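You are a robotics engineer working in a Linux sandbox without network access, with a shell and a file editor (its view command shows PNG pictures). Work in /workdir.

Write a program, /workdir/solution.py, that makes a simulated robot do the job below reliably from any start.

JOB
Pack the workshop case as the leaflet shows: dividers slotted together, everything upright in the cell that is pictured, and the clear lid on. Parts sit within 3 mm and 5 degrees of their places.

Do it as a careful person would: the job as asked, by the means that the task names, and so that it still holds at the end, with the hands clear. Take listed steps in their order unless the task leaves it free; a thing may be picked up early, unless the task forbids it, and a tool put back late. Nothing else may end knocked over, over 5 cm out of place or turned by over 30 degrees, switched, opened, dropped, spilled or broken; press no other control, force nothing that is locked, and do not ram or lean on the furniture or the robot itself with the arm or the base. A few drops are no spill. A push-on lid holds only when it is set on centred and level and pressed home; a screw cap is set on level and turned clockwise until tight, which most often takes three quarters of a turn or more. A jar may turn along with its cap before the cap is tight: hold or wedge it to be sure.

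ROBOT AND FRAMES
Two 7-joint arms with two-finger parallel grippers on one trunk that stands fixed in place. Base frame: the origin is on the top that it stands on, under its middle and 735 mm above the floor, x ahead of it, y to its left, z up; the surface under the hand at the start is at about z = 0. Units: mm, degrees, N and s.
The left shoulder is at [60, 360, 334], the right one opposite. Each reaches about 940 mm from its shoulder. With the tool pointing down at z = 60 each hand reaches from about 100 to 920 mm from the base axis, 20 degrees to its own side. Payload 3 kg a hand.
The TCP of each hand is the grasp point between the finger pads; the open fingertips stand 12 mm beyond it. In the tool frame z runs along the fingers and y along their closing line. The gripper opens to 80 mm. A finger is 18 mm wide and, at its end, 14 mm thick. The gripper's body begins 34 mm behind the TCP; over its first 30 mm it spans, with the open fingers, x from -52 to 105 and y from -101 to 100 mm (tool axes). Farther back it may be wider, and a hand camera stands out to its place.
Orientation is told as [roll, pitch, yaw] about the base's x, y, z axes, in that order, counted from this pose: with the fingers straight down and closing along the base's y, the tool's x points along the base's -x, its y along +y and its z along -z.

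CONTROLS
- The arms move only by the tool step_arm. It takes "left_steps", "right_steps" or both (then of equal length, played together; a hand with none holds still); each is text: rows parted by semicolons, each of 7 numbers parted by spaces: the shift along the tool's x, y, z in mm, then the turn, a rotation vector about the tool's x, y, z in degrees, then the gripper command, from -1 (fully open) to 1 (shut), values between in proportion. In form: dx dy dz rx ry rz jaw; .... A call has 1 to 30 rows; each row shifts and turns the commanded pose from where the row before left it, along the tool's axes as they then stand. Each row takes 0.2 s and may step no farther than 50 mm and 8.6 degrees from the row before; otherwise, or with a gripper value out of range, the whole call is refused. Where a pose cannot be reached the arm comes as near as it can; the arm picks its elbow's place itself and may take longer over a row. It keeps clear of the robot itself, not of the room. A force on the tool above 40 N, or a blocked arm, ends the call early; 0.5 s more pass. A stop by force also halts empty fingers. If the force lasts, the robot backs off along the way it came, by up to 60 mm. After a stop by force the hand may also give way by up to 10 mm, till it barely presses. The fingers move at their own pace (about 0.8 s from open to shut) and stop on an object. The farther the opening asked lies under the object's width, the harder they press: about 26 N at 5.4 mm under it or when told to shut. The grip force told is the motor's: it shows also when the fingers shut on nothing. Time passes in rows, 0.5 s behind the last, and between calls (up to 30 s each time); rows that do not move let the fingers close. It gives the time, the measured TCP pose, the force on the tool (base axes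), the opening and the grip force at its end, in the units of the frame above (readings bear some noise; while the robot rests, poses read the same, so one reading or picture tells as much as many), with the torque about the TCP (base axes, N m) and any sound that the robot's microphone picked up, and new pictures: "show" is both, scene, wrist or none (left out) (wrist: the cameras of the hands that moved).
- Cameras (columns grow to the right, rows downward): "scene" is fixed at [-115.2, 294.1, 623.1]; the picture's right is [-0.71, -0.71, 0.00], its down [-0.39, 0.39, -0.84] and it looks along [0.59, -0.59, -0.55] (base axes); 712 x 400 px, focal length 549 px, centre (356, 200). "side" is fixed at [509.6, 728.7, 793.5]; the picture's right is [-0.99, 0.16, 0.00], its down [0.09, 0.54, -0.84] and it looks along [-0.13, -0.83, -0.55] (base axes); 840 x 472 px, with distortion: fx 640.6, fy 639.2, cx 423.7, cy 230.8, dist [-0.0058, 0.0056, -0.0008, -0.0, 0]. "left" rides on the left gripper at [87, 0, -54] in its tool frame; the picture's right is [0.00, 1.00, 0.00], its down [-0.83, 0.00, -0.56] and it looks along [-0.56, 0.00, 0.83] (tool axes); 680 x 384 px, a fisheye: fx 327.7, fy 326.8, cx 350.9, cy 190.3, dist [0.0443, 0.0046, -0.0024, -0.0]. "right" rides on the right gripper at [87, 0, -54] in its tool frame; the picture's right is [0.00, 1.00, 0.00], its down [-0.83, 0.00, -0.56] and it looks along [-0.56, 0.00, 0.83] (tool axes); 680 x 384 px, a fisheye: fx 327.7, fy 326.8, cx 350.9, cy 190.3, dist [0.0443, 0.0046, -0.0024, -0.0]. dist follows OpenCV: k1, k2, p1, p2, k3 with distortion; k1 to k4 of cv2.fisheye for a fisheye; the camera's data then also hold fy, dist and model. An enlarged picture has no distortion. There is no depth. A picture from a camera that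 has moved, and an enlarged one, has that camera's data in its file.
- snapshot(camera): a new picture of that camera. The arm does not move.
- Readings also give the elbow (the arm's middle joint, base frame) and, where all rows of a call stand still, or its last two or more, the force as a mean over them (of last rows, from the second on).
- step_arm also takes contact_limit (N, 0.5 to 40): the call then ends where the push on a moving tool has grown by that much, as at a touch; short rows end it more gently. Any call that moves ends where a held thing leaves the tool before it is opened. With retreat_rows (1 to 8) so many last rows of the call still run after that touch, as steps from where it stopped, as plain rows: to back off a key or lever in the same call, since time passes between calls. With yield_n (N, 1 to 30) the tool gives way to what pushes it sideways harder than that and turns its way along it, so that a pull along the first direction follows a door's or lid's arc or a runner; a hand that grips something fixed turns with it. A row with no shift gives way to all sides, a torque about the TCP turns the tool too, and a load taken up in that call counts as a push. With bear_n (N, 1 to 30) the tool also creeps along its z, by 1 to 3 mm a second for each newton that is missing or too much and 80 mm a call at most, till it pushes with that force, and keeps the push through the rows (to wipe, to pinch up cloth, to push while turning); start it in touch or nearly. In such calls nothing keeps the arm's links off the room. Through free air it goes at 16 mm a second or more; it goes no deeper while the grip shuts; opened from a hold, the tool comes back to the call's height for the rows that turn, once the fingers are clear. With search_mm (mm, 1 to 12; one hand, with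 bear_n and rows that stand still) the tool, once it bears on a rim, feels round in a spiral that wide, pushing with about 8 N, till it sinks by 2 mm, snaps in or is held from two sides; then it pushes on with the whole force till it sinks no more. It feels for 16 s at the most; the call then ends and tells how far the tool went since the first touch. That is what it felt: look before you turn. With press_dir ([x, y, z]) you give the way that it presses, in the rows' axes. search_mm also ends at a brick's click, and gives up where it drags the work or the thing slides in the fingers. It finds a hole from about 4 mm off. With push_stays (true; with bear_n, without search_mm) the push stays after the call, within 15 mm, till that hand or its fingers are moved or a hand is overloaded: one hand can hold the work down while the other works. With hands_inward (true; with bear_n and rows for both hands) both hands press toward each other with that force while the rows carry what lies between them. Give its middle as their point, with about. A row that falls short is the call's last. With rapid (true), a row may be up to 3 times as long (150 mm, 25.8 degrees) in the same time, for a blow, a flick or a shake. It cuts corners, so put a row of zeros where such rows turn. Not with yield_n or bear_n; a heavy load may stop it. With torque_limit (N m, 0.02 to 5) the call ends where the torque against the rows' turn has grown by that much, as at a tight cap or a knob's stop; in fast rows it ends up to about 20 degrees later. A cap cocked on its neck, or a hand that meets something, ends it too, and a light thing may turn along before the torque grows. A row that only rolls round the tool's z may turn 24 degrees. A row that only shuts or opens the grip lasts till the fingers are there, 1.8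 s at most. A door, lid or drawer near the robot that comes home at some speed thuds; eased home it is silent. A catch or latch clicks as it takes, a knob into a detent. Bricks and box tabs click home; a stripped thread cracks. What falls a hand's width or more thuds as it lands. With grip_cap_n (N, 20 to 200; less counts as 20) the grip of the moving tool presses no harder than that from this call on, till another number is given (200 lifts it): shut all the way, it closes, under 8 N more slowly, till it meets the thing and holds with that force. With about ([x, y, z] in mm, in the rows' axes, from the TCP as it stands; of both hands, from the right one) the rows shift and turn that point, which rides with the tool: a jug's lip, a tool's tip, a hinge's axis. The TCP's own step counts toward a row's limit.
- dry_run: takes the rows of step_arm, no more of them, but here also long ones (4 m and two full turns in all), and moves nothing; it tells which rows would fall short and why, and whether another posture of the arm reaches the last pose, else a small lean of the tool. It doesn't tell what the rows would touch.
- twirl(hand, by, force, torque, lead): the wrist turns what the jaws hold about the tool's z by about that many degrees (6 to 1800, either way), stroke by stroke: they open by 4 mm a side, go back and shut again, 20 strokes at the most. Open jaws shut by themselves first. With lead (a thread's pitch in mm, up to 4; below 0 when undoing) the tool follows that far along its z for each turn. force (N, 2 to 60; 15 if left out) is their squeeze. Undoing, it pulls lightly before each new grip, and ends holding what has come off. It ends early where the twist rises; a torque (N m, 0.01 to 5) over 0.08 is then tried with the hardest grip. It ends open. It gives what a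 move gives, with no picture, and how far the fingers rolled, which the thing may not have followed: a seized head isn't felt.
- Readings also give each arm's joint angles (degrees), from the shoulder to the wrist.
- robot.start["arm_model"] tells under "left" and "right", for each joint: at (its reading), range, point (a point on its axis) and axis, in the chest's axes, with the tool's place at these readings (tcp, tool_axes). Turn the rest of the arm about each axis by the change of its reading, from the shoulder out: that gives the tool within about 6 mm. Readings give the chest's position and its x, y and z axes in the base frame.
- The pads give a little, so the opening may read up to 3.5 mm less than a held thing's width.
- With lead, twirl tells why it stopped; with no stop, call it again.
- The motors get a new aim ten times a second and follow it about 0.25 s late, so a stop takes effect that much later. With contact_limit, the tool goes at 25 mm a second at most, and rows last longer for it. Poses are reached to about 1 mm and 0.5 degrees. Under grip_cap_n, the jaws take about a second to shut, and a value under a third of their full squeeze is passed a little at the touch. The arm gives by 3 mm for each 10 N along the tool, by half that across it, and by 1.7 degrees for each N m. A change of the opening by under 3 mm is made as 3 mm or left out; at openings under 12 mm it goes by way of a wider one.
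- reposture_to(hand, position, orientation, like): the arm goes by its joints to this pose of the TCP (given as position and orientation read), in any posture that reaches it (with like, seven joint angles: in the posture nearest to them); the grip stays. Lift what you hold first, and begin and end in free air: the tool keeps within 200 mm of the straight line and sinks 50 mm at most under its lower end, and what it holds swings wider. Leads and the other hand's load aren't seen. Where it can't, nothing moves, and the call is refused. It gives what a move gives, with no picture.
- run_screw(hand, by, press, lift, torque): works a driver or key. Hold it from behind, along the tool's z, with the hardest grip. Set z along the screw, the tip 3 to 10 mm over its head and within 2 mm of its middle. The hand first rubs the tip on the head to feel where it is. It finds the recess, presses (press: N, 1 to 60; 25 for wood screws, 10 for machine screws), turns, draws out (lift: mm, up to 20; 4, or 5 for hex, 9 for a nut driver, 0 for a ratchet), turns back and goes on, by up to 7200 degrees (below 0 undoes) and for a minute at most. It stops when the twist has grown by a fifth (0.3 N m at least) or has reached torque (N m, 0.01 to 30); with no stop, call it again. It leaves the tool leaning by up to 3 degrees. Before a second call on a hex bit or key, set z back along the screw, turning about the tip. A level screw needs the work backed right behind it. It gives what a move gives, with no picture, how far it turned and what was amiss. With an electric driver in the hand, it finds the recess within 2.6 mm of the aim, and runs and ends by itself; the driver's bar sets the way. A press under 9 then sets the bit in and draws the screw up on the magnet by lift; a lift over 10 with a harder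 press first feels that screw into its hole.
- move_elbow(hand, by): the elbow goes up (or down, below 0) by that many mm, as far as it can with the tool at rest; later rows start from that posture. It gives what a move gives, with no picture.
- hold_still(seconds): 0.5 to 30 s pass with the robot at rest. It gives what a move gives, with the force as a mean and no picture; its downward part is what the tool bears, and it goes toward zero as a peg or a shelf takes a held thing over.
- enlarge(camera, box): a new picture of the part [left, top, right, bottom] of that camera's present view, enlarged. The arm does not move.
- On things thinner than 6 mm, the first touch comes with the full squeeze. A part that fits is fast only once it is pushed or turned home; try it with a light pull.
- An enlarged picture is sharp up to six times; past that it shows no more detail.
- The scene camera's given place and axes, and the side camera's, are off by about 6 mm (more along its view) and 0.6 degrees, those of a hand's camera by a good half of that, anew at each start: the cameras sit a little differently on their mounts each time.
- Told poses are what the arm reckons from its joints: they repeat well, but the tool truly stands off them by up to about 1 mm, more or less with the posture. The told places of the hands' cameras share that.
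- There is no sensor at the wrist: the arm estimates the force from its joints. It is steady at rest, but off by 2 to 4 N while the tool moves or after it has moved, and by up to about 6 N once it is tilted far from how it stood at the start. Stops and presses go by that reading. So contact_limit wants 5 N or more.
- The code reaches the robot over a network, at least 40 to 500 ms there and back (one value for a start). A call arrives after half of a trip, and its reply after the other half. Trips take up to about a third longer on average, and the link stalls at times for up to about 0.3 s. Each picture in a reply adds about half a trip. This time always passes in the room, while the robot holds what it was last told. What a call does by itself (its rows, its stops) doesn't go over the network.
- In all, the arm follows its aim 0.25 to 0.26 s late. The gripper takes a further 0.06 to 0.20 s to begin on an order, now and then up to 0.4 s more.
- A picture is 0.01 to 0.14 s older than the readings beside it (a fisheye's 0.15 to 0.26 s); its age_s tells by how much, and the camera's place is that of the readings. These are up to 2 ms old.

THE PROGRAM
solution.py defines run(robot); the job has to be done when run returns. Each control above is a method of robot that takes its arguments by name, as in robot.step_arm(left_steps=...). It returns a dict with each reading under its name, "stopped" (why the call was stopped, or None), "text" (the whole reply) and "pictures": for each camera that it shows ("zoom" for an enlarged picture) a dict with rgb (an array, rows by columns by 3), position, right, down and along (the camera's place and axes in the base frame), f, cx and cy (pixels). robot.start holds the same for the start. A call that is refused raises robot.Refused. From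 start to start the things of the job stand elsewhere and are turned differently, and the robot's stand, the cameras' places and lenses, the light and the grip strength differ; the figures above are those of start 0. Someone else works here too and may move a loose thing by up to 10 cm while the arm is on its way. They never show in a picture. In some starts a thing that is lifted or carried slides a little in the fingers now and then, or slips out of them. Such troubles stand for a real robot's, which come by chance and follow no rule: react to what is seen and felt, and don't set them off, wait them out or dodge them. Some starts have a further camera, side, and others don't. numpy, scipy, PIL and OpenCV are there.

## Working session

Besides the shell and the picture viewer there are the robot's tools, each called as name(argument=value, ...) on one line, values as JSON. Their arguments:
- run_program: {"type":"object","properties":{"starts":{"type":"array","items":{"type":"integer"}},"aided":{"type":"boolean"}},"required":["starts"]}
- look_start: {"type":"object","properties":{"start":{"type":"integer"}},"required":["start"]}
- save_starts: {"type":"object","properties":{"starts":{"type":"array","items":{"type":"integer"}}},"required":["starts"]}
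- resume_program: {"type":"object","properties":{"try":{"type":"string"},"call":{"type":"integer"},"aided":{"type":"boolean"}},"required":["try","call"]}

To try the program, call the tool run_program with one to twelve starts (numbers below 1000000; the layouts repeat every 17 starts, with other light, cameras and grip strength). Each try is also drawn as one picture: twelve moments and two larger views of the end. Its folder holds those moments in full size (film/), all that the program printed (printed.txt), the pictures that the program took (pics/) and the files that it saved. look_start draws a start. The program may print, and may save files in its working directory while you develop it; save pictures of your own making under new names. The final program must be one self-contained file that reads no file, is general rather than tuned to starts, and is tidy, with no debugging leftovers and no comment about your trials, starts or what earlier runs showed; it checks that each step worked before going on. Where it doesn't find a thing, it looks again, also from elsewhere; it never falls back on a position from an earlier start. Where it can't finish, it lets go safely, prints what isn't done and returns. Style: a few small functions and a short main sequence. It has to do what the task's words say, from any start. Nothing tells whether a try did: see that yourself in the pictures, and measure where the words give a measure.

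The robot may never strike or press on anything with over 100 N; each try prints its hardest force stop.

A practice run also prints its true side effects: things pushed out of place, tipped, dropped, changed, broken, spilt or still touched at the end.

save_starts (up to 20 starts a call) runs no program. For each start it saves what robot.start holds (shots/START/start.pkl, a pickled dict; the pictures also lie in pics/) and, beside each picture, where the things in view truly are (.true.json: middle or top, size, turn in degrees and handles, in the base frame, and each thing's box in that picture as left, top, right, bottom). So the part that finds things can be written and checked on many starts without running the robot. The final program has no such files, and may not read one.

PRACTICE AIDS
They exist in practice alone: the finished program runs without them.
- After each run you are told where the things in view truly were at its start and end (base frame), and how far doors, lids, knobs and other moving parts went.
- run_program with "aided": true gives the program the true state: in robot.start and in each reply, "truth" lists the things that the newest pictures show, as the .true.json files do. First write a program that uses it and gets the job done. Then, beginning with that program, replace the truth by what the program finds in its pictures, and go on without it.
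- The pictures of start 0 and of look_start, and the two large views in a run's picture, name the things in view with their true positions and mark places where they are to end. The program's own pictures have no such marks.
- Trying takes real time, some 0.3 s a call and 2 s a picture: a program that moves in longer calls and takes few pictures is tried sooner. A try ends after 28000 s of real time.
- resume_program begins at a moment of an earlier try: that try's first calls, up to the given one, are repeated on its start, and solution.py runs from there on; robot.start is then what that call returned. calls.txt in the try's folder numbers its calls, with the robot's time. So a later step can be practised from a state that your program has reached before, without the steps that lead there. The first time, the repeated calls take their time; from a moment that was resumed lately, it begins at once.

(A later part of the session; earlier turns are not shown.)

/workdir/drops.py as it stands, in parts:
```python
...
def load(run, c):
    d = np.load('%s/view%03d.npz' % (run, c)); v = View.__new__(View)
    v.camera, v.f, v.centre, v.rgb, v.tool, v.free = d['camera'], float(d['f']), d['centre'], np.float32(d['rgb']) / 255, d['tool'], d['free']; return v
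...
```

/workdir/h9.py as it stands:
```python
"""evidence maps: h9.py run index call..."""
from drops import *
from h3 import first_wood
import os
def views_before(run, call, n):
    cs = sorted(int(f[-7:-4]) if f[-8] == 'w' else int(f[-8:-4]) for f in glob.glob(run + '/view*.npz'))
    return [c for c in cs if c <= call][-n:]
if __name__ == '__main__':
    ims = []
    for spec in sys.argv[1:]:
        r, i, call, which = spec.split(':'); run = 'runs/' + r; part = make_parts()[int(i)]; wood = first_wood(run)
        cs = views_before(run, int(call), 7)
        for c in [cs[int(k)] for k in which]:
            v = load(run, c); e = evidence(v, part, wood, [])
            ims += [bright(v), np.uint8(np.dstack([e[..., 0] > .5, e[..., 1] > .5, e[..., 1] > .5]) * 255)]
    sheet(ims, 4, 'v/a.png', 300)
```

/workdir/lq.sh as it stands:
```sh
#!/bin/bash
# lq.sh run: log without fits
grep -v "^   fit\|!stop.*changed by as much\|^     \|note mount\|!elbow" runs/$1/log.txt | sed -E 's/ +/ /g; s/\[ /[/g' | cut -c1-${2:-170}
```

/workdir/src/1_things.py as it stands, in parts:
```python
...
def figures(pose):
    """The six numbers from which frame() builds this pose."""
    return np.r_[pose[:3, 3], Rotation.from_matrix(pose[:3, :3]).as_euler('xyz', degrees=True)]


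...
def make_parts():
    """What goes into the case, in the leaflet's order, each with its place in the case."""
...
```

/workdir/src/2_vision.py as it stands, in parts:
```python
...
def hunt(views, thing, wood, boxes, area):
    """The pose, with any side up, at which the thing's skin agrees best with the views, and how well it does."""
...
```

run_program(starts=[200,201,202,203,204,205,206,207,208,209,210,211])

```text
start 200: the program ran to its end; ended at 806 s after 452 calls; force stops 0; side effects: none; picture: runs/039_start200/film.png
truly, at the start (base frame, mm): workshop case middle [307.0, -370.0, 25.0], turned -90.0 degrees; long divider middle [402.0, -205.0, 22.0], turned 0.0 degrees; short divider middle [457.0, -155.0, 22.0], turned 0.0 degrees; short divider middle [457.0, -105.0, 22.0], turned 0.0 degrees; short divider middle [322.0, -155.0, 22.0], turned 0.0 degrees; pink note cube middle [492.0, -550.0, 31.0], turned -90.0 degrees; yellow note cube middle [327.0, -632.0, 31.0], turned -90.0 degrees; green note cube middle [242.0, -550.0, 31.0], turned -90.0 degrees; blue note cube middle [492.0, -632.0, 31.0], turned -90.0 degrees; pin tub middle [409.0, -632.0, 31.0], turned -90.0 degrees; timer middle [327.0, -550.0, 28.0], turned -90.0 degrees; magnet tub middle [232.0, -102.0, 31.0], turned -90.0 degrees; red sticker roll middle [409.0, -550.0, 19.0], turned -90.0 degrees; green sticker roll middle [242.0, -632.0, 19.0], turned -90.0 degrees; clear lid middle [467.0, -370.0, 37.0], turned -90.0 degrees; blue ink cartridge middle [487.0, 15.0, 60.0], turned -90.0 degrees
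truly, at the end (base frame, mm): workshop case middle [306.0, -371.0, 25.0], turned -90.0 degrees; long divider middle [306.0, -371.0, 28.0], turned -90.0 degrees; short divider middle [307.0, -371.0, 28.0], turned 0.0 degrees; short divider middle [307.0, -427.0, 28.0], turned 0.0 degrees; short divider middle [307.0, -315.0, 28.0], turned 0.0 degrees; pink note cube middle [335.0, -288.0, 37.0], turned -90.0 degrees; yellow note cube middle [335.0, -343.0, 37.0], turned -90.0 degrees; green note cube middle [334.0, -398.0, 37.0], turned -90.0 degrees; blue note cube middle [334.0, -455.0, 37.0], turned 1.0 degrees; pin tub middle [279.0, -286.0, 37.0], turned -136.0 degrees; timer middle [277.0, -342.0, 34.0], turned -90.0 degrees; magnet tub middle [279.0, -458.0, 37.0], turned -94.0 degrees; red sticker roll middle [278.0, -399.0, 25.0], turned -90.0 degrees; green sticker roll middle [279.0, -399.0, 47.0], turned -123.0 degrees; clear lid middle [306.0, -371.0, 63.0], turned -90.0 degrees; red barrel middle [487.0, 265.0, 55.0], turned -90.0 degrees
The case is packed and its lid is on.

start 201: the program ran to its end; ended at 787 s after 526 calls; force stops 0; side effects: none; picture: runs/039_start201/film.png
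truly, at the start (base frame, mm): workshop case middle [307.0, -370.0, 25.0], turned -90.0 degrees; long divider middle [402.0, -205.0, 22.0], turned 0.0 degrees; short divider middle [457.0, -155.0, 22.0], turned 0.0 degrees; short divider middle [457.0, -105.0, 22.0], turned 0.0 degrees; short divider middle [322.0, -155.0, 22.0], turned 0.0 degrees; pink note cube middle [492.0, -550.0, 31.0], turned -90.0 degrees; yellow note cube middle [327.0, -632.0, 31.0], turned -90.0 degrees; green note cube middle [242.0, -550.0, 31.0], turned -90.0 degrees; blue note cube middle [492.0, -632.0, 31.0], turned -90.0 degrees; pin tub middle [409.0, -632.0, 31.0], turned -90.0 degrees; timer middle [327.0, -550.0, 28.0], turned -90.0 degrees; magnet tub middle [232.0, -102.0, 31.0], turned -90.0 degrees; red sticker roll middle [409.0, -550.0, 19.0], turned -90.0 degrees; green sticker roll middle [242.0, -632.0, 19.0], turned -90.0 degrees; clear lid middle [467.0, -370.0, 37.0], turned -90.0 degrees; blue ink cartridge middle [487.0, 15.0, 60.0], turned -90.0 degrees
truly, at the end (base frame, mm): workshop case middle [305.0, -371.0, 25.0], turned -90.0 degrees; long divider middle [305.0, -371.0, 28.0], turned -90.0 degrees; short divider middle [305.0, -314.0, 28.0], turned 0.0 degrees; short divider middle [305.0, -427.0, 28.0], turned 0.0 degrees; short divider middle [306.0, -370.0, 28.0], turned 0.0 degrees; pink note cube middle [333.0, -287.0, 37.0], turned -90.0 degrees; yellow note cube middle [333.0, -342.0, 37.0], turned 180.0 degrees; green note cube middle [334.0, -399.0, 37.0], turned -90.0 degrees; blue note cube middle [333.0, -455.0, 37.0], turned -1.0 degrees; pin tub middle [278.0, -286.0, 37.0], turned -136.0 degrees; timer middle [277.0, -342.0, 34.0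], turned -90.0 degrees; magnet tub middle [276.0, -455.0, 37.0], turned -93.0 degrees; red sticker roll middle [277.0, -398.0, 25.0], turned -91.0 degrees; green sticker roll middle [278.0, -398.0, 47.0], turned -109.0 degrees; clear lid middle [306.0, -370.0, 63.0], turned -90.0 degrees; red barrel middle [487.0, 265.0, 55.0], turned -90.0 degrees
the yellow cube is not where it was looked for
the blue cube has left the hand
The case is packed and its lid is on.

start 202: the program ran to its end; ended at 828 s after 450 calls; force stops 0; side effects: none; picture: runs/039_start202/film.png
truly, at the start (base frame, mm): workshop case middle [307.0, -370.0, 25.0], turned -90.0 degrees; long divider middle [402.0, -205.0, 22.0], turned 0.0 degrees; short divider middle [457.0, -155.0, 22.0], turned 0.0 degrees; short divider middle [457.0, -105.0, 22.0], turned 0.0 degrees; short divider middle [322.0, -155.0, 22.0], turned 0.0 degrees; pink note cube middle [492.0, -550.0, 31.0], turned -90.0 degrees; yellow note cube middle [327.0, -632.0, 31.0], turned -90.0 degrees; green note cube middle [242.0, -550.0, 31.0], turned -90.0 degrees; blue note cube middle [492.0, -632.0, 31.0], turned -90.0 degrees; pin tub middle [409.0, -632.0, 31.0], turned -90.0 degrees; timer middle [327.0, -550.0, 28.0], turned -90.0 degrees; magnet tub middle [232.0, -102.0, 31.0], turned -90.0 degrees; red sticker roll middle [409.0, -550.0, 19.0], turned -90.0 degrees; green sticker roll middle [242.0, -632.0, 19.0], turned -90.0 degrees; clear lid middle [467.0, -370.0, 37.0], turned -90.0 degrees; blue ink cartridge middle [487.0, 15.0, 60.0], turned -90.0 degrees
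truly, at the end (base frame, mm): workshop case middle [305.0, -370.0, 25.0], turned -91.0 degrees; long divider middle [306.0, -370.0, 28.0], turned -91.0 degrees; short divider middle [305.0, -370.0, 28.0], turned -1.0 degrees; short divider middle [305.0, -427.0, 28.0], turned 0.0 degrees; short divider middle [306.0, -314.0, 28.0], turned -1.0 degrees; pink note cube middle [334.0, -287.0, 37.0], turned -91.0 degrees; yellow note cube middle [334.0, -343.0, 37.0], turned -91.0 degrees; green note cube middle [333.0, -398.0, 37.0], turned -91.0 degrees; blue note cube middle [332.0, -456.0, 37.0], turned 180.0 degrees; pin tub middle [277.0, -286.0, 37.0], turned -136.0 degrees; timer middle [277.0, -343.0, 34.0], turned -91.0 degrees; magnet tub middle [276.0, -455.0, 37.0], turned -87.0 degrees; red sticker roll middle [279.0, -398.0, 25.0], turned -91.0 degrees; green sticker roll middle [277.0, -398.0, 47.0], turned -108.0 degrees; clear lid middle [305.0, -370.0, 63.0], turned -91.0 degrees; red barrel middle [487.0, 265.0, 55.0], turned -90.0 degrees
the blue cube is not where it was looked for
The case is packed and its lid is on.

start 203: the program ran to its end; ended at 629 s after 448 calls; force stops 0; side effects: none; picture: runs/039_start203/film.png
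truly, at the start (base frame, mm): workshop case middle [307.0, -370.0, 25.0], turned -90.0 degrees; long divider middle [402.0, -205.0, 22.0], turned 0.0 degrees; short divider middle [457.0, -155.0, 22.0], turned 0.0 degrees; short divider middle [457.0, -105.0, 22.0], turned 0.0 degrees; short divider middle [322.0, -155.0, 22.0], turned 0.0 degrees; pink note cube middle [492.0, -550.0, 31.0], turned -90.0 degrees; yellow note cube middle [327.0, -632.0, 31.0], turned -90.0 degrees; green note cube middle [242.0, -550.0, 31.0], turned -90.0 degrees; blue note cube middle [492.0, -632.0, 31.0], turned -90.0 degrees; pin tub middle [409.0, -632.0, 31.0], turned -90.0 degrees; timer middle [327.0, -550.0, 28.0], turned -90.0 degrees; magnet tub middle [232.0, -102.0, 31.0], turned -90.0 degrees; red sticker roll middle [409.0, -550.0, 19.0], turned -90.0 degrees; green sticker roll middle [242.0, -632.0, 19.0], turned -90.0 degrees; clear lid middle [467.0, -370.0, 37.0], turned -90.0 degrees; blue ink cartridge middle [487.0, 15.0, 60.0], turned -90.0 degrees
truly, at the end (base frame, mm): workshop case middle [305.0, -371.0, 25.0], turned -90.0 degrees; long divider middle [305.0, -371.0, 28.0], turned -90.0 degrees; short divider middle [305.0, -371.0, 28.0], turned 0.0 degrees; short divider middle [306.0, -315.0, 28.0], turned 0.0 degrees; short divider middle [305.0, -427.0, 28.0], turned 0.0 degrees; pink note cube middle [333.0, -287.0, 37.0], turned -91.0 degrees; yellow note cube middle [333.0, -343.0, 37.0], turned -90.0 degrees; green note cube middle [334.0, -400.0, 37.0], turned -90.0 degrees; blue note cube middle [333.0, -454.0, 37.0], turned 180.0 degrees; pin tub middle [278.0, -287.0, 37.0], turned -134.0 degrees; timer middle [277.0, -343.0,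 34.0], turned -91.0 degrees; magnet tub middle [275.0, -456.0, 37.0], turned -87.0 degrees; red sticker roll middle [277.0, -400.0, 25.0], turned -91.0 degrees; green sticker roll middle [277.0, -399.0, 47.0], turned -123.0 degrees; clear lid middle [304.0, -371.0, 63.0], turned -90.0 degrees; red barrel middle [487.0, 265.0, 55.0], turned -90.0 degrees
the blue cube is not where it was looked for
The case is packed and its lid is on.

start 204: the program ran to its end; ended at 1025 s after 618 calls; force stops 0; side effects: none; picture: runs/039_start204/film.png
truly, at the start (base frame, mm): workshop case middle [307.0, -370.0, 25.0], turned -90.0 degrees; long divider middle [402.0, -205.0, 22.0], turned 0.0 degrees; short divider middle [457.0, -155.0, 22.0], turned 0.0 degrees; short divider middle [457.0, -105.0, 22.0], turned 0.0 degrees; short divider middle [322.0, -155.0, 22.0], turned 0.0 degrees; pink note cube middle [492.0, -550.0, 31.0], turned -90.0 degrees; yellow note cube middle [327.0, -632.0, 31.0], turned -90.0 degrees; green note cube middle [242.0, -550.0, 31.0], turned -90.0 degrees; blue note cube middle [492.0, -632.0, 31.0], turned -90.0 degrees; pin tub middle [409.0, -632.0, 31.0], turned -90.0 degrees; timer middle [327.0, -550.0, 28.0], turned -90.0 degrees; magnet tub middle [232.0, -102.0, 31.0], turned -90.0 degrees; red sticker roll middle [409.0, -550.0, 19.0], turned -90.0 degrees; green sticker roll middle [242.0, -632.0, 19.0], turned -90.0 degrees; clear lid middle [467.0, -370.0, 37.0], turned -90.0 degrees; blue ink cartridge middle [487.0, 15.0, 60.0], turned -90.0 degrees
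truly, at the end (base frame, mm): workshop case middle [305.0, -371.0, 25.0], turned -90.0 degrees; long divider middle [305.0, -371.0, 28.0], turned -90.0 degrees; short divider middle [306.0, -371.0, 28.0], turned 0.0 degrees; short divider middle [305.0, -427.0, 28.0], turned 0.0 degrees; short divider middle [306.0, -315.0, 28.0], turned 0.0 degrees; pink note cube middle [334.0, -287.0, 37.0], turned -90.0 degrees; yellow note cube middle [335.0, -343.0, 37.0], turned -90.0 degrees; green note cube middle [332.0, -399.0, 37.0], turned -91.0 degrees; blue note cube middle [333.0, -455.0, 37.0], turned 180.0 degrees; pin tub middle [277.0, -286.0, 37.0], turned -121.0 degrees; timer middle [278.0, -343.0, 34.0], turned -91.0 degrees; magnet tub middle [276.0, -455.0, 37.0], turned -87.0 degrees; red sticker roll middle [277.0, -399.0, 25.0], turned -91.0 degrees; green sticker roll middle [277.0, -399.0, 47.0], turned -97.0 degrees; clear lid middle [305.0, -372.0, 63.0], turned -90.0 degrees; red barrel middle [487.0, 265.0, 55.0], turned -90.0 degrees
the blue cube has left the hand
the fingers did not close on the green roll
the right arm did not get where it should: stopped in row 2 (right hand): the held thing left the tool; the commanded pose is now the measured one
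the green roll has left the hand
The case is packed and its lid is on.

start 205: the program did not end by itself; ended at 545 s after 363 calls; force stops 0; side effects: none; picture: runs/039_start205/film.png
truly, at the start (base frame, mm): workshop case middle [250.0, -363.0, 25.0], turned -89.0 degrees; long divider middle [343.0, -197.0, 22.0], turned 1.0 degrees; short divider middle [397.0, -146.0, 22.0], turned 1.0 degrees; short divider middle [396.0, -96.0, 22.0], turned 1.0 degrees; short divider middle [262.0, -148.0, 22.0], turned 1.0 degrees; pink note cube middle [437.0, -541.0, 31.0], turned -89.0 degrees; yellow note cube middle [273.0, -625.0, 31.0], turned -89.0 degrees; green note cube middle [187.0, -544.0, 31.0], turned -89.0 degrees; blue note cube middle [438.0, -623.0, 31.0], turned -89.0 degrees; pin tub middle [355.0, -624.0, 31.0], turned -89.0 degrees; timer middle [272.0, -543.0, 28.0], turned -89.0 degrees; magnet tub middle [171.0, -96.0, 31.0], turned -89.0 degrees; red sticker roll middle [354.0, -542.0, 19.0], turned -89.0 degrees; green sticker roll middle [188.0, -626.0, 19.0], turned -89.0 degrees; clear lid middle [410.0, -361.0, 37.0], turned -89.0 degrees; blue ink cartridge middle [487.0, 15.0, 60.0], turned -90.0 degrees
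truly, at the end (base frame, mm): workshop case middle [271.0, -363.0, 25.0], turned -90.0 degrees; long divider middle [272.0, -363.0, 28.0], turned -90.0 degrees; short divider middle [272.0, -306.0, 28.0], turned 0.0 degrees; short divider middle [271.0, -362.0, 28.0], turned 0.0 degrees; short divider middle [271.0, -418.0, 28.0], turned 0.0 degrees; pink note cube middle [299.0, -278.0, 37.0], turned -90.0 degrees; yellow note cube middle [300.0, -334.0, 37.0], turned 180.0 degrees; green note cube middle [300.0, -391.0, 37.0], turned -90.0 degrees; blue note cube middle [300.0, -447.0, 37.0], turned 90.0 degrees; pin tub middle [243.0, -278.0, 37.0], turned -122.0 degrees; timer middle [268.0, -543.0, 28.0], turned -89.0 degrees; magnet tub middle [171.0, -96.0, 31.0], turned -89.0 degrees; red sticker roll middle [354.0, -542.0, 19.0], turned -89.0 degrees; green sticker roll middle [188.0, -626.0, 19.0], turned -89.0 degrees; clear lid middle [410.0, -361.0, 37.0], turned -89.0 degrees; green work board middle [310.0, -362.0, 9.0], turned -89.0 degrees
the timer has left the hand

start 206: the program ran to its end; ended at 712 s after 480 calls; force stops 0; side effects: none; picture: runs/039_start206/film.png
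truly, at the start (base frame, mm): workshop case middle [287.0, -369.0, 25.0], turned -89.0 degrees; long divider middle [379.0, -203.0, 22.0], turned 1.0 degrees; short divider middle [433.0, -152.0, 22.0], turned 1.0 degrees; short divider middle [432.0, -102.0, 22.0], turned 1.0 degrees; short divider middle [298.0, -154.0, 22.0], turned 1.0 degrees; pink note cube middle [475.0, -546.0, 31.0], turned -89.0 degrees; yellow note cube middle [312.0, -631.0, 31.0], turned -89.0 degrees; green note cube middle [225.0, -550.0, 31.0], turned -89.0 degrees; blue note cube middle [477.0, -628.0, 31.0], turned -89.0 degrees; pin tub middle [394.0, -629.0, 31.0], turned -89.0 degrees; timer middle [310.0, -549.0, 28.0], turned -89.0 degrees; magnet tub middle [207.0, -103.0, 31.0], turned -89.0 degrees; red sticker roll middle [392.0, -547.0, 19.0], turned -89.0 degrees; green sticker roll middle [227.0, -632.0, 19.0], turned -89.0 degrees; clear lid middle [447.0, -366.0, 37.0], turned -89.0 degrees; blue ink cartridge middle [487.0, 15.0, 60.0], turned -90.0 degrees
truly, at the end (base frame, mm): workshop case middle [286.0, -371.0, 25.0], turned -90.0 degrees; long divider middle [287.0, -371.0, 28.0], turned -90.0 degrees; short divider middle [286.0, -315.0, 28.0], turned 0.0 degrees; short divider middle [287.0, -371.0, 28.0], turned 0.0 degrees; short divider middle [287.0, -427.0, 28.0], turned 1.0 degrees; pink note cube middle [314.0, -287.0, 37.0], turned -90.0 degrees; yellow note cube middle [315.0, -343.0, 37.0], turned -179.0 degrees; green note cube middle [315.0, -399.0, 37.0], turned -90.0 degrees; blue note cube middle [316.0, -455.0, 37.0], turned 91.0 degrees; pin tub middle [258.0, -287.0, 37.0], turned -119.0 degrees; timer middle [257.0, -343.0,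 34.0], turned -89.0 degrees; magnet tub middle [258.0, -456.0, 37.0], turned -89.0 degrees; red sticker roll middle [259.0, -399.0, 25.0], turned -89.0 degrees; green sticker roll middle [259.0, -400.0, 47.0], turned -89.0 degrees; clear lid middle [287.0, -371.0, 63.0], turned -90.0 degrees; red barrel middle [487.0, 265.0, 55.0], turned -90.0 degrees
The case is packed and its lid is on.

start 207: the program ran to its end; ended at 668 s after 450 calls; force stops 0; side effects: none; picture: runs/039_start207/film.png
truly, at the start (base frame, mm): workshop case middle [298.0, -374.0, 25.0], turned -88.0 degrees; long divider middle [389.0, -207.0, 22.0], turned 2.0 degrees; short divider middle [442.0, -155.0, 22.0], turned 2.0 degrees; short divider middle [441.0, -105.0, 22.0], turned 2.0 degrees; short divider middle [307.0, -159.0, 22.0], turned 2.0 degrees; pink note cube middle [488.0, -549.0, 31.0], turned -88.0 degrees; yellow note cube middle [326.0, -636.0, 31.0], turned -88.0 degrees; green note cube middle [238.0, -556.0, 31.0], turned -88.0 degrees; blue note cube middle [490.0, -631.0, 31.0], turned -88.0 degrees; pin tub middle [407.0, -633.0, 31.0], turned -88.0 degrees; timer middle [323.0, -554.0, 28.0], turned -88.0 degrees; magnet tub middle [216.0, -109.0, 31.0], turned -88.0 degrees; red sticker roll middle [405.0, -551.0, 19.0], turned -88.0 degrees; green sticker roll middle [241.0, -638.0, 19.0], turned -88.0 degrees; clear lid middle [458.0, -370.0, 37.0], turned -88.0 degrees; blue ink cartridge middle [487.0, 15.0, 60.0], turned -90.0 degrees
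truly, at the end (base frame, mm): workshop case middle [298.0, -376.0, 25.0], turned -88.0 degrees; long divider middle [298.0, -376.0, 28.0], turned -88.0 degrees; short divider middle [298.0, -376.0, 28.0], turned 2.0 degrees; short divider middle [300.0, -432.0, 28.0], turned 2.0 degrees; short divider middle [296.0, -320.0, 28.0], turned 2.0 degrees; pink note cube middle [323.0, -291.0, 37.0], turned -88.0 degrees; yellow note cube middle [324.0, -347.0, 37.0], turned -178.0 degrees; green note cube middle [327.0, -403.0, 37.0], turned -88.0 degrees; blue note cube middle [329.0, -459.0, 37.0], turned 92.0 degrees; pin tub middle [266.0, -294.0, 37.0], turned -131.0 degrees; timer middle [268.0, -348.0, 34.0], turned -88.0 degrees; magnet tub middle [272.0, -461.0, 37.0], turned -90.0 degrees; red sticker roll middle [271.0, -405.0, 25.0], turned -88.0 degrees; green sticker roll middle [271.0, -405.0, 47.0], turned -106.0 degrees; clear lid middle [298.0, -376.0, 63.0], turned -88.0 degrees; red barrel middle [487.0, 265.0, 55.0], turned -90.0 degrees
The case is packed and its lid is on.

start 208: the program ran to its end; ended at 689 s after 459 calls; force stops 0; side effects: none; picture: runs/039_start208/film.png
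truly, at the start (base frame, mm): workshop case middle [263.0, -375.0, 25.0], turned -88.0 degrees; long divider middle [353.0, -207.0, 22.0], turned 2.0 degrees; short divider middle [407.0, -156.0, 22.0], turned 2.0 degrees; short divider middle [406.0, -106.0, 22.0], turned 2.0 degrees; short divider middle [272.0, -160.0, 22.0], turned 2.0 degrees; pink note cube middle [453.0, -550.0, 31.0], turned -88.0 degrees; yellow note cube middle [291.0, -636.0, 31.0], turned -88.0 degrees; green note cube middle [203.0, -557.0, 31.0], turned -88.0 degrees; blue note cube middle [456.0, -632.0, 31.0], turned -88.0 degrees; pin tub middle [373.0, -634.0, 31.0], turned -88.0 degrees; timer middle [288.0, -554.0, 28.0], turned -88.0 degrees; magnet tub middle [181.0, -109.0, 31.0], turned -88.0 degrees; red sticker roll middle [370.0, -552.0, 19.0], turned -88.0 degrees; green sticker roll middle [206.0, -639.0, 19.0], turned -88.0 degrees; clear lid middle [423.0, -370.0, 37.0], turned -88.0 degrees; blue ink cartridge middle [487.0, 15.0, 60.0], turned -90.0 degrees
truly, at the end (base frame, mm): workshop case middle [281.0, -375.0, 25.0], turned -88.0 degrees; long divider middle [282.0, -375.0, 28.0], turned -88.0 degrees; short divider middle [282.0, -375.0, 28.0], turned 2.0 degrees; short divider middle [284.0, -430.0, 28.0], turned 2.0 degrees; short divider middle [280.0, -318.0, 28.0], turned 2.0 degrees; pink note cube middle [306.0, -290.0, 37.0], turned -88.0 degrees; yellow note cube middle [308.0, -344.0, 37.0], turned -178.0 degrees; green note cube middle [311.0, -402.0, 37.0], turned -88.0 degrees; blue note cube middle [313.0, -457.0, 37.0], turned 92.0 degrees; pin tub middle [251.0, -291.0, 37.0], turned -132.0 degrees; timer middle [252.0, -347.0,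 34.0], turned -88.0 degrees; magnet tub middle [258.0, -460.0, 37.0], turned -87.0 degrees; red sticker roll middle [253.0, -405.0, 25.0], turned -89.0 degrees; green sticker roll middle [254.0, -404.0, 47.0], turned -108.0 degrees; clear lid middle [282.0, -374.0, 63.0], turned -88.0 degrees; red barrel middle [487.0, 265.0, 55.0], turned -90.0 degrees
the green roll is not where it was looked for
The case is packed and its lid is on.

start 209: the program ran to its end; ended at 685 s after 466 calls; force stops 0; side effects: none; picture: runs/039_start209/film.png
truly, at the start (base frame, mm): workshop case middle [290.0, -374.0, 25.0], turned -89.0 degrees; long divider middle [382.0, -208.0, 22.0], turned 1.0 degrees; short divider middle [436.0, -157.0, 22.0], turned 1.0 degrees; short divider middle [435.0, -107.0, 22.0], turned 1.0 degrees; short divider middle [301.0, -159.0, 22.0], turned 1.0 degrees; pink note cube middle [478.0, -551.0, 31.0], turned -89.0 degrees; yellow note cube middle [315.0, -636.0, 31.0], turned -89.0 degrees; green note cube middle [228.0, -556.0, 31.0], turned -89.0 degrees; blue note cube middle [480.0, -633.0, 31.0], turned -89.0 degrees; pin tub middle [397.0, -635.0, 31.0], turned -89.0 degrees; timer middle [313.0, -554.0, 28.0], turned -89.0 degrees; magnet tub middle [210.0, -108.0, 31.0], turned -89.0 degrees; red sticker roll middle [395.0, -553.0, 19.0], turned -89.0 degrees; green sticker roll middle [230.0, -638.0, 19.0], turned -89.0 degrees; clear lid middle [450.0, -372.0, 37.0], turned -89.0 degrees; blue ink cartridge middle [487.0, 15.0, 60.0], turned -90.0 degrees
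truly, at the end (base frame, mm): workshop case middle [286.0, -375.0, 25.0], turned -89.0 degrees; long divider middle [286.0, -375.0, 28.0], turned -89.0 degrees; short divider middle [286.0, -319.0, 28.0], turned 1.0 degrees; short divider middle [288.0, -431.0, 28.0], turned 1.0 degrees; short divider middle [287.0, -375.0, 28.0], turned 1.0 degrees; pink note cube middle [314.0, -291.0, 37.0], turned -89.0 degrees; yellow note cube middle [314.0, -347.0, 37.0], turned -179.0 degrees; green note cube middle [314.0, -404.0, 37.0], turned -89.0 degrees; blue note cube middle [315.0, -459.0, 37.0], turned 91.0 degrees; pin tub middle [257.0, -293.0, 37.0], turned -119.0 degrees; timer middle [258.0, -348.0, 34.0], turned -89.0 degrees; magnet tub middle [259.0, -460.0, 37.0], turned -92.0 degrees; red sticker roll middle [259.0, -404.0, 25.0], turned -88.0 degrees; green sticker roll middle [259.0, -403.0, 47.0], turned -106.0 degrees; clear lid middle [286.0, -375.0, 63.0], turned -89.0 degrees; red barrel middle [487.0, 265.0, 55.0], turned -90.0 degrees
the yellow cube is not where it was looked for
The case is packed and its lid is on.

start 210: the program ran to its end; ended at 823 s after 578 calls; force stops 0; side effects: none; picture: runs/039_start210/film.png
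truly, at the start (base frame, mm): workshop case middle [307.0, -370.0, 25.0], turned -90.0 degrees; long divider middle [402.0, -205.0, 22.0], turned 0.0 degrees; short divider middle [457.0, -155.0, 22.0], turned 0.0 degrees; short divider middle [457.0, -105.0, 22.0], turned 0.0 degrees; short divider middle [322.0, -155.0, 22.0], turned 0.0 degrees; pink note cube middle [492.0, -550.0, 31.0], turned -90.0 degrees; yellow note cube middle [327.0, -632.0, 31.0], turned -90.0 degrees; green note cube middle [242.0, -550.0, 31.0], turned -90.0 degrees; blue note cube middle [492.0, -632.0, 31.0], turned -90.0 degrees; pin tub middle [409.0, -632.0, 31.0], turned -90.0 degrees; timer middle [327.0, -550.0, 28.0], turned -90.0 degrees; magnet tub middle [232.0, -102.0, 31.0], turned -90.0 degrees; red sticker roll middle [409.0, -550.0, 19.0], turned -90.0 degrees; green sticker roll middle [242.0, -632.0, 19.0], turned -90.0 degrees; clear lid middle [467.0, -370.0, 37.0], turned -90.0 degrees; blue ink cartridge middle [487.0, 15.0, 60.0], turned -90.0 degrees
truly, at the end (base frame, mm): workshop case middle [304.0, -377.0, 25.0], turned -90.0 degrees; long divider middle [304.0, -377.0, 28.0], turned -90.0 degrees; short divider middle [305.0, -376.0, 28.0], turned 0.0 degrees; short divider middle [305.0, -432.0, 28.0], turned 0.0 degrees; short divider middle [305.0, -320.0, 28.0], turned 0.0 degrees; pink note cube middle [333.0, -293.0, 37.0], turned -90.0 degrees; yellow note cube middle [332.0, -348.0, 37.0], turned -91.0 degrees; green note cube middle [333.0, -405.0, 37.0], turned -92.0 degrees; blue note cube middle [332.0, -461.0, 37.0], turned -1.0 degrees; pin tub middle [276.0, -292.0, 37.0], turned -137.0 degrees; timer middle [277.0, -349.0, 34.0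], turned -90.0 degrees; magnet tub middle [275.0, -461.0, 37.0], turned -95.0 degrees; red sticker roll middle [278.0, -405.0, 25.0], turned -91.0 degrees; green sticker roll middle [277.0, -403.0, 47.0], turned -122.0 degrees; clear lid middle [304.0, -377.0, 63.0], turned -90.0 degrees; red barrel middle [487.0, 265.0, 55.0], turned -90.0 degrees
the long divider does not go in
The case is packed and its lid is on.

start 211: the program ran to its end; ended at 807 s after 464 calls; force stops 0; side effects: none; picture: runs/039_start211/film.png
truly, at the start (base frame, mm): workshop case middle [307.0, -370.0, 25.0], turned -90.0 degrees; long divider middle [402.0, -205.0, 22.0], turned 0.0 degrees; short divider middle [457.0, -155.0, 22.0], turned 0.0 degrees; short divider middle [457.0, -105.0, 22.0], turned 0.0 degrees; short divider middle [322.0, -155.0, 22.0], turned 0.0 degrees; pink note cube middle [492.0, -550.0, 31.0], turned -90.0 degrees; yellow note cube middle [327.0, -632.0, 31.0], turned -90.0 degrees; green note cube middle [242.0, -550.0, 31.0], turned -90.0 degrees; blue note cube middle [492.0, -632.0, 31.0], turned -90.0 degrees; pin tub middle [409.0, -632.0, 31.0], turned -90.0 degrees; timer middle [327.0, -550.0, 28.0], turned -90.0 degrees; magnet tub middle [232.0, -102.0, 31.0], turned -90.0 degrees; red sticker roll middle [409.0, -550.0, 19.0], turned -90.0 degrees; green sticker roll middle [242.0, -632.0, 19.0], turned -90.0 degrees; clear lid middle [467.0, -370.0, 37.0], turned -90.0 degrees; blue ink cartridge middle [487.0, 15.0, 60.0], turned -90.0 degrees
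truly, at the end (base frame, mm): workshop case middle [306.0, -370.0, 25.0], turned -90.0 degrees; long divider middle [306.0, -370.0, 28.0], turned -90.0 degrees; short divider middle [306.0, -370.0, 28.0], turned 0.0 degrees; short divider middle [306.0, -426.0, 28.0], turned 0.0 degrees; short divider middle [306.0, -314.0, 28.0], turned 0.0 degrees; pink note cube middle [333.0, -286.0, 37.0], turned -90.0 degrees; yellow note cube middle [335.0, -341.0, 37.0], turned -90.0 degrees; green note cube middle [333.0, -398.0, 37.0], turned -90.0 degrees; blue note cube middle [334.0, -453.0, 37.0], turned 1.0 degrees; pin tub middle [277.0, -286.0, 37.0], turned -120.0 degrees; timer middle [278.0, -342.0, 34.0], turned -90.0 degrees; magnet tub middle [278.0, -455.0, 37.0], turned -86.0 degrees; red sticker roll middle [279.0, -398.0, 25.0], turned -90.0 degrees; green sticker roll middle [278.0, -398.0, 47.0], turned -118.0 degrees; clear lid middle [306.0, -370.0, 63.0], turned -90.0 degrees; red barrel middle [487.0, 265.0, 55.0], turned -90.0 degrees
the pink cube is not where it was looked for
The case is packed and its lid is on.
```

```bash
cd /workdir; ls runs/039_start205 | head -30; cat runs/039_start205/printed.txt; ./lq.sh 039_start205 200 | tail -15; tail -5 runs/039_start205/calls.txt | cut -c1-250; for s in 200 201 202 203 204 205 206 207 208 209 210 211; do tail -1 runs/039_start$s/log.txt | cut -c1-100; done
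```

```text
calls.txt
film
film.png
hunts.pkl
log.txt
pics
printed.txt
solution.py
view006.npz
view009.npz
view012.npz
view015.npz
view020.npz
view023.npz
view026.npz
view029.npz
view034.npz
view038.npz
view041.npz
view044.npz
view047.npz
view057.npz
view059.npz
view062.npz
view064.npz
view075.npz
view079.npz
view089.npz
view091.npz
view094.npz
the timer has left the hand
put_in [call 274 t 410] right blue cube gap 49.5 yaw -90 drop 0.0
 note left [0.5 0.35 -0.28 0.21 -0.23 0.27] 0.0
 note result [0.06 0.26 0.23 0.36]
pick [call 292 t 431] pin tub right yaw 60 lean 28 off [0. 0. 0.82] twist 0 gap 62
put_in [call 301 t 447] right pin tub gap 48.0 yaw 30 drop 0.9
 note left [0.36 0.21 -0.53 0.08 -0.05 0.19] 0.0
 note result [0.42 -0.41 0.19 0.97]
pick [call 319 t 466] timer right yaw 1 lean 32 off [0. 0. 5.95] twist 0 gap 62
put_in [call 328 t 479] right timer gap 49.3 yaw -0 drop 15.2
 !stop call 329 stopped in row 4 (right hand): the held thing left the tool; the commanded pose is now the measured one
 TROUBLE call 329 the timer has left the hand
survey [call 333 t 484]
track_down [call 342 t 495] timer
survey [call 342 t 495]
 note hunt timer [267.87 -542.72 48. 0. 0. -89.57] 0.6 True 
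359 541.0 s hold_still
360 541.0 s enlarge
361 543.4 s step_arm
362 544.4 s hold_still
363 544.5 s enlarge
END t 805.5 calls 452 real 1034
END t 787.4 calls 526 real 1105
END t 828.1 calls 450 real 1105
END t 628.9 calls 448 real 926
END t 1025.4 calls 618 real 1413
   note hunt timer [ 267.87 -542.72   48.      0.      0.    -89.57] 0.6 True 
END t 711.8 calls 480 real 1060
END t 668.1 calls 450 real 976
END t 689.2 calls 459 real 997
END t 684.8 calls 466 real 971
END t 823.4 calls 578 real 1287
END t 807.1 calls 464 real 1127
```

```bash
cd /workdir; cat h11.py h14.py; free -m; ls runs/039_start205/view3[4-6]*
```

```text
"""hunts on 030 and 035: h11.py name-part [wide]"""
from drops import *
from h3 import first_wood
from h9 import views_before
import re
P = make_parts(); names = [p.name for p in P]
def cases(word):
    for d in samples('030*'):
        if word in d['name'] and d['truth']['centre'][2] < 200:
            yield d['run'], d['name'], d['wide'], d['near'], d['truth']['centre'][:2], d['truth']['foot_top_z'][1], d['truth']['tilt']
    for run in sorted(glob.glob('runs/03[5-9]*') + glob.glob('runs/04*')):
        last = None; seen = set()
        try: lines = open(run + '/log.txt').read().split('\n')
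        except Exception: continue
        for i, l in enumerate(lines):
            m = re.match(r'track_down \[call (\d+) t \d+\] (.*)', l)
            if m and word in m[2]:
                hs = [x for x in lines[i + 1:i + 12] if 'note hunt' in x][:2]
                if len(hs) < 2: continue
                t = re.search(r'TRUE \[(.*), (.*)\] top (.*) yaw (.*) tilt (.*)', hs[1])
                if not t: continue
                key = (m[2], float(t[1]) // 25, float(t[2]) // 25, float(t[5]) // 10)
                if key in seen: continue
                seen.add(key)
                cs = [c for c in views_before(run, int(m[1]) + 30, 999) if c > int(m[1])][:7]
                yield run, m[2], cs[:3], cs[3:], [float(t[1]), float(t[2])], float(t[3]), float(t[5])
if __name__ == '__main__':
    for run, name, wide, near, c, top, tilt in cases(sys.argv[1]):
        part = P[names.index(name)]; wood = first_wood(run); L = pickle.load(open(run + '/log.pkl', 'rb'))
        k = [x['name'] for x in L].index('long divider'); poses = [x['pose'] for x in L[k:k + 14]]
        area = np.vstack([apply(q, p.corners()) for p, q in zip(P, poses)])[:, :2]
        boxes = [(frame(poses[-1][0, 3] + 78, -370) @ frame(-12, lean=20) @ frame(z=150), (4, 900, 300))]
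        if name == 'timer': b = P[-1].box(poses[-1]); boxes.append((b[0], np.add(b[1], 4)))
        s = '%s %s true %s top %s tilt %s' % (run[5:], name, c, top, tilt)
        for cs in (wide, near):
            pose, score = hunt([load(run, x) for x in cs], part, wood, boxes, area)
            m = part.box(pose)[0][:3, 3]
            s += ' | d %s z %.0f slant %.0f sc %.2f' % ((m[:2] - c).round().astype(int), apply(pose, surface(part.box(pose)[1], part.round)[:, :3])[:, 2].max(), slant(pose), score)
        print(s, flush=True)
"""h14.py run:k:view[:e] ... show hunt views (with evidence if e)"""
from h13 import *
ims = []
for a in sys.argv[1:]:
    run, k, vs, *e = a.split(':'); run = 'runs/' + run; h = pickle.load(open(run + '/hunts.pkl', 'rb'))[int(k)]
    part = make_parts()[h['index']]
    for i in vs:
        v = load(run, h['calls'][int(i)]); im = bright(v)
        cv2.putText(im, '%s:%s:%s' % (run[9:], k, i), (5, 30), 0, 1, (255, 255, 0), 2); ims.append(im)
        if e:
            m = evidence(v, part, h['wood'], h['boxes']); ims.append(np.uint8(np.dstack([m[..., 0] > .5, m[..., 1] > .5, m[..., 0] == 0]) * 200))
sheet(ims, 4 if len(ims) > 6 else 3 if len(ims) > 4 else 2, 'v/a.png', 400 if len(ims) > 6 else 480)
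               total        used        free      shared  buff/cache   available
Mem:            3984         355        3645          13         215        3629
Swap:              0           0           0
runs/039_start205/view342.npz
runs/039_start205/view345.npz
runs/039_start205/view348.npz
runs/039_start205/view351.npz
runs/039_start205/view354.npz
runs/039_start205/view357.npz
runs/039_start205/view360.npz
runs/039_start205/view363.npz
```

```bash
cd /workdir; cat h13.py drops.py; cat > v/mem.py <<'E'
import sys; sys.path.insert(0, '.')
from h13 import *
import resource, time
run = 'runs/039_start205'; h = pickle.load(open(run + '/hunts.pkl', 'rb'))[0]
part = make_parts()[h['index']]
print('before', resource.getrusage(0).ru_maxrss // 1024, 'MB')
for cs in ([345, 348, 351], [354, 357, 360, 363]):
    t = time.time(); p, s = hunt([load(run, c) for c in cs], part, h['wood'], h['boxes'], h['area'])
    print(figures(p).round(1), s, time.time() - t, resource.getrusage(0).ru_maxrss // 1024, 'MB')
E
python3 v/mem.py
```

```text
"""h13.py run k... : replay rescue planning from hunts.pkl"""
from drops import *
from h7 import desc, R
def job_from(h):
    R.start = pickle.load(open('shots/0/start.pkl', 'rb')); j = Job(R)
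    for p, q in zip(j.parts, h['poses']): p.pose = q
    j.case.pose, j.leaflet.pose, j.room.blocks, j.area, j.wood = h['case'], h['leaflet'], h['blocks'], h['area'], h['wood']
    j.packed = [j.parts[i] for i in h['packed']]; part = j.parts[h['index']]; part.pose = h['pose']; part.astray = True
    return j, part
class Done(Exception): pass
def show(j, part):
    t0 = time.time(); print(part.name, figures(part.box(part.pose)[0]), 'slant %.0f' % slant(part.pose), end=': ')
    if plan := part.thin and slant(part.pose) <= 50 and j.plan(part): print('direct', desc(plan, part.pose), end='')
    elif plans := part.thin and j.plan_handover(part): print('handover', desc(plans[0], part.pose @ part.flat.shift), end='')
    elif m := j.plan_rescue(part): print('move %.0f' % slant(m[0].shift), desc(m[1], m[0].pose), 'to', figures(m[2])[[0, 1, 5]].round(), end='')
    else:
        def stop(arm, goal, *a): print('nudge from', arm.side, figures(goal @ DOWN), end=''); raise Done
        j.use = lambda a: None; old = Arm.travel; Arm.travel = stop
        try: j.nudge(part)
        except Done: pass
        except Trouble: print('NONE', end='')
        Arm.travel = old
    print(' %.1fs' % (time.time() - t0), flush=True)
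if __name__ == '__main__':
    for run in sorted(glob.glob('runs/' + sys.argv[1])):
        H = pickle.load(open(run + '/hunts.pkl', 'rb')); print(run)
        for k, h in enumerate(H):
            if k % 2 and 'pose' in h and (len(sys.argv) < 3 or str(k) in sys.argv[2:]): print(k, end=' '); show(*job_from(h))
"""drop dataset helpers"""
import sys, pickle, glob, time
exec(''.join(open(f'src/{n}.py').read() for n in ('1_things', '2_vision', '3_arm', '4_plan', '5_job')))
note = lambda *a: None
tr = lambda *a: ""
np.set_printoptions(precision=1, suppress=True, linewidth=200)
def load(run, c):
    d = np.load('%s/view%03d.npz' % (run, c)); v = View.__new__(View)
    v.camera, v.f, v.centre, v.rgb, v.tool, v.free = d['camera'], float(d['f']), d['centre'], np.float32(d['rgb']) / 255, d['tool'], d['free']; return v
def samples(pat):
    for run in sorted(glob.glob('runs/' + pat)):
        try: D = pickle.load(open(run + '/drops.pkl', 'rb'))
        except Exception: continue
        for d in D: d['run'] = run; yield d
def bright(v): return np.uint8((v.rgb / max(v.rgb.mean() * 2.2, .3)).clip(0, 1) ** .8 * 255).copy()
def sheet(ims, n, out, size=260):
    ims = [cv2.resize(i, (size, size), interpolation=cv2.INTER_AREA) for i in ims]
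    while len(ims) % n: ims.append(ims[0] * 0)
    cv2.imwrite(out, np.vstack([np.hstack(ims[i:i + n]) for i in range(0, len(ims), n)])[..., ::-1])
if __name__ == '__main__':
    ims = []
    for k, d in enumerate(samples(sys.argv[1])):
        t = d['truth']; print(k, d['run'][5:], d['name'], t['centre'], t['yaw'], t['tilt'], t['foot_top_z'], 'lost', d['lost'][:3, 3])
        im = bright(load(d['run'], d['near'][int(sys.argv[2])])); cv2.putText(im, str(k), (5, 50), 0, 2, (255, 255, 0), 4); ims.append(im)
    sheet(ims, 6, 'v/a.png')
before 97 MB
[ 267.8 -542.5   49.1   -1.6    0.8    2.8] 0.6413921784522657 8.117290735244751 1281 MB
[ 267.3 -543.1   49.1    2.3   -0.5    1.3] 0.9089945647950533 10.914870977401733 1666 MB
```

```bash
cd /workdir; ./lq.sh 039_start210 170 | head -60; grep -l "case has been moved\|case is not where" runs/*/log.txt
```

```text
survey [call 2 t 2]
calibrate [call 6 t 9] right None gap 80.1
pick [call 26 t 46] long divider left yaw -180 lean 16 off [-28. 0. -1.98] twist 0 gap 15
calibrate [call 27 t 66] left None gap 80.1
put_in [call 45 t 95] left long divider gap 2.5 yaw -270 drop 0.0
set_down [call 96 t 149] left long divider gap 3.1
 TROUBLE call 102 the long divider does not go in
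survey [call 104 t 161]
pick [call 114 t 178] long divider left yaw -271 lean 16 off [28. 0. -1.98] twist 0 gap 15
put_in [call 124 t 210] left long divider gap 2.5 yaw -271 drop 0.0
 note rim [-0.83 -2.18 27.49 -0.04 -0.15 -0.24]
 note sunk 10.4
 note sunk 9.8
 note rim [0.3 -2.64 27.82 0.13 -0.22 0.31]
 note sunk 9.3
 note sunk 9.1
 note rim [-0.61 -2.95 27.19 -0.04 0.04 0.22]
 note sunk 27.4
 note result [0.18 -0.29 0.05 0.55]
pick [call 194 t 325] short divider right yaw -0 lean 16 off [24. 0. -1.98] twist 0 gap 15
put_in [call 204 t 346] right short divider gap 2.5 yaw -1 drop 0.0
 note rim [-0.27 -2.43 27.7 -0.04 -0.05 -0.29]
 note sunk 28.2
 note result [0.49 0.22 -0.02 1.11]
pick [call 226 t 374] short divider right yaw 0 lean 16 off [24. 0. -1.98] twist 0 gap 15
put_in [call 235 t 386] right short divider gap 2.5 yaw -0 drop 0.0
 note rim [-0.44 -2.39 27.27 0.13 0.12 0.1 ]
 note sunk 27.9
 note result [0.65 0.05 -0. 1.05]
pick [call 257 t 415] short divider right yaw 0 lean 16 off [24. 0. -1.98] twist 0 gap 15
put_in [call 266 t 428] right short divider gap 2.5 yaw -0 drop 0.0
 note rim [0.11 -2.21 28.45 -0.36 -0.04 0.28]
 note sunk 28.0
 note result [0.74 0.09 0.1 1.2 ]
pick [call 288 t 465] pink cube right yaw 0 lean 16 off [0. 0. 0.02] twist 0 gap 62
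put_in [call 297 t 478] right pink cube gap 49.8 yaw 0 drop 0.0
 note left [-0.04 -0.09 0.81 -0.19 -0.43 0.35] 0.0
 note result [0.36 -0.22 0.4 1.78]
pick [call 315 t 496] yellow cube right yaw 90 lean 36 off [0. 0. 1.] twist 0 gap 62
put_in [call 324 t 511] right yellow cube gap 49.8 yaw 89 drop 0.0
 note left [0.62 0.74 0.05 0.14 0.08 -0.1 ] 0.0
 note result [-0.22 -0.28 -0.19 0.62]
pick [call 342 t 530] green cube right yaw 0 lean 16 off [0. 0. 0.02] twist 0 gap 62
put_in [call 351 t 544] right green cube gap 49.8 yaw -0 drop 15.5
 note left [-0.11 -0.24 15.96 -0.13 0.17 -0.03] 16.216790123818157
 note result [0.82 0.58 -1.08 0.91]
make_way [call 369 t 561] blue cube
pick [call 369 t 561] blue cube right yaw -90 lean 0 off [0. 0. -2.] twist 0 gap 62
set_down [call 378 t 582] right blue cube gap 49.8
pick [call 384 t 591] blue cube right yaw -90 lean 4 off [-8. 0. -1.4] twist 0 gap 62
put_in [call 393 t 603] right blue cube gap 49.8 yaw -0 drop 15.5
 note left [0.03 -0.06 14.56 -0.06 0.23 -0.35] 14.914623765209534
 note result [0.12 0.02 -0.41 0.44]
pick [call 411 t 621] pin tub right yaw 60 lean 36 off [0. 0. 1.] twist 0 gap 62
put_in [call 420 t 635] right pin tub gap 48.4 yaw 14 drop 0.0
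 note left [-0.36 -0.64 3.27 0.28 0.32 -0.06] 2.29015440749626
 note result [0.4 -1.56 -0.06 1.05]
pick [call 438 t 653] timer right yaw 0 lean 24 off [0. 0. 2.62] twist 0 gap 62
put_in [call 447 t 666] right timer gap 49.6 yaw -0 drop 18.5
 note left [0.86 0.07 17.98 0.36 -0.03 0.1 ] 18.131300186807252
runs/017_start7/log.txt
runs/018_start7/log.txt
runs/019_start8/log.txt
runs/022_start10/log.txt
runs/022_start11/log.txt
runs/022_start12/log.txt
runs/022_start13/log.txt
runs/022_start2/log.txt
runs/022_start4/log.txt
runs/029_start2/log.txt
runs/032_start6/log.txt
runs/033_start8/log.txt
runs/035_start10/log.txt
```

```bash
cd /workdir; ./lq.sh 039_start204 170 | grep -A14 "blue cube has left" | head -30; echo ...; ./lq.sh 039_start204 170 | grep -A40 "^pick.*green roll" | head -50
```

```text
 TROUBLE call 268 the blue cube has left the hand
survey [call 272 t 400]
track_down [call 281 t 410] blue cube
survey [call 281 t 410]
 note hunt blue cube [342.64 -468.02 87.23 0. 0. -5.93] 1.5 True 
 note hunt blue cube [345.28 -467.66 89.42 0. 0. 80.49] 1.7 True 
 note result [12.94 13.12 -8.81 29.68]
rescue [call 302 t 460] blue cube
pick [call 302 t 460] blue cube right yaw 80 lean 36 off [0. 0. -11.] twist 0 gap 62.0
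set_down [call 309 t 488] right blue cube gap 50.2
track_down [call 315 t 500] blue cube
survey [call 315 t 500]
 note hunt blue cube [254.18 -534.84 56.73 0. 0. -91.62] 1.3 True 
 note hunt blue cube [255.78 -536.35 54. 0. 0. -92.75] 1.7 True 
pick [call 336 t 545] blue cube right yaw -3 lean 16 off [0. 0. 0.02] twist 0 gap 56
...
pick [call 471 t 745] green roll right yaw 60 lean 40 off [0. 0. 6.98] twist 0 gap 62
 TROUBLE call 479 the fingers did not close on the green roll
survey [call 483 t 766]
track_down [call 492 t 780] green roll
survey [call 492 t 780]
 note hunt green roll [314.13 -599.45 30. 0. 0. -56.29] 0.6 True 
 note hunt green roll [315.31 -600.33 30. 0. 0. -125.18] 0.9 True 
pick [call 513 t 829] green roll right yaw 40 lean 28 off [0. 0. 6.82] twist 0 gap 62
 !stop call 522 stopped in row 2 (right hand): the held thing left the tool; the commanded pose is now the measured one
 TROUBLE call 522 the right arm did not get where it should: stopped in row 2 (right hand): the held thing left the tool; the commanded pose is now the measured one
survey [call 524 t 855]
 TROUBLE call 525 the green roll has left the hand
survey [call 529 t 862]
track_down [call 538 t 874] green roll
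survey [call 538 t 874]
 note hunt green roll [315.19 -598.51 32.69 0. 0. -140.01] 0.6 True 
 note hunt green roll [316.04 -599.35 30. 0. 0. 109.76] 0.9 True 
pick [call 559 t 925] green roll right yaw 50 lean 32 off [0. 0. 6.95] twist 0 gap 62
put_in [call 568 t 948] right green roll gap 48.4 yaw 29 drop 6.1
 note left [-0.12 -0.3 6.27 0. -0.08 0.03] 6.854066575813874
 note result [0.41 0.34 0.03 0.39]
pick [call 586 t 969] lid left yaw -270 lean 24 off [0. 0. -3.38] twist 0 gap 26
put_in [call 596 t 991] left lid gap 14.1 yaw -271 drop 0.0
 note left [-0.36 -0.01 -0.93 -0.19 0.15 -0.01] 0.0
 note result [0.66 0.63 -0.03 0.76]
END t 1025.4 calls 618 real 1413
```

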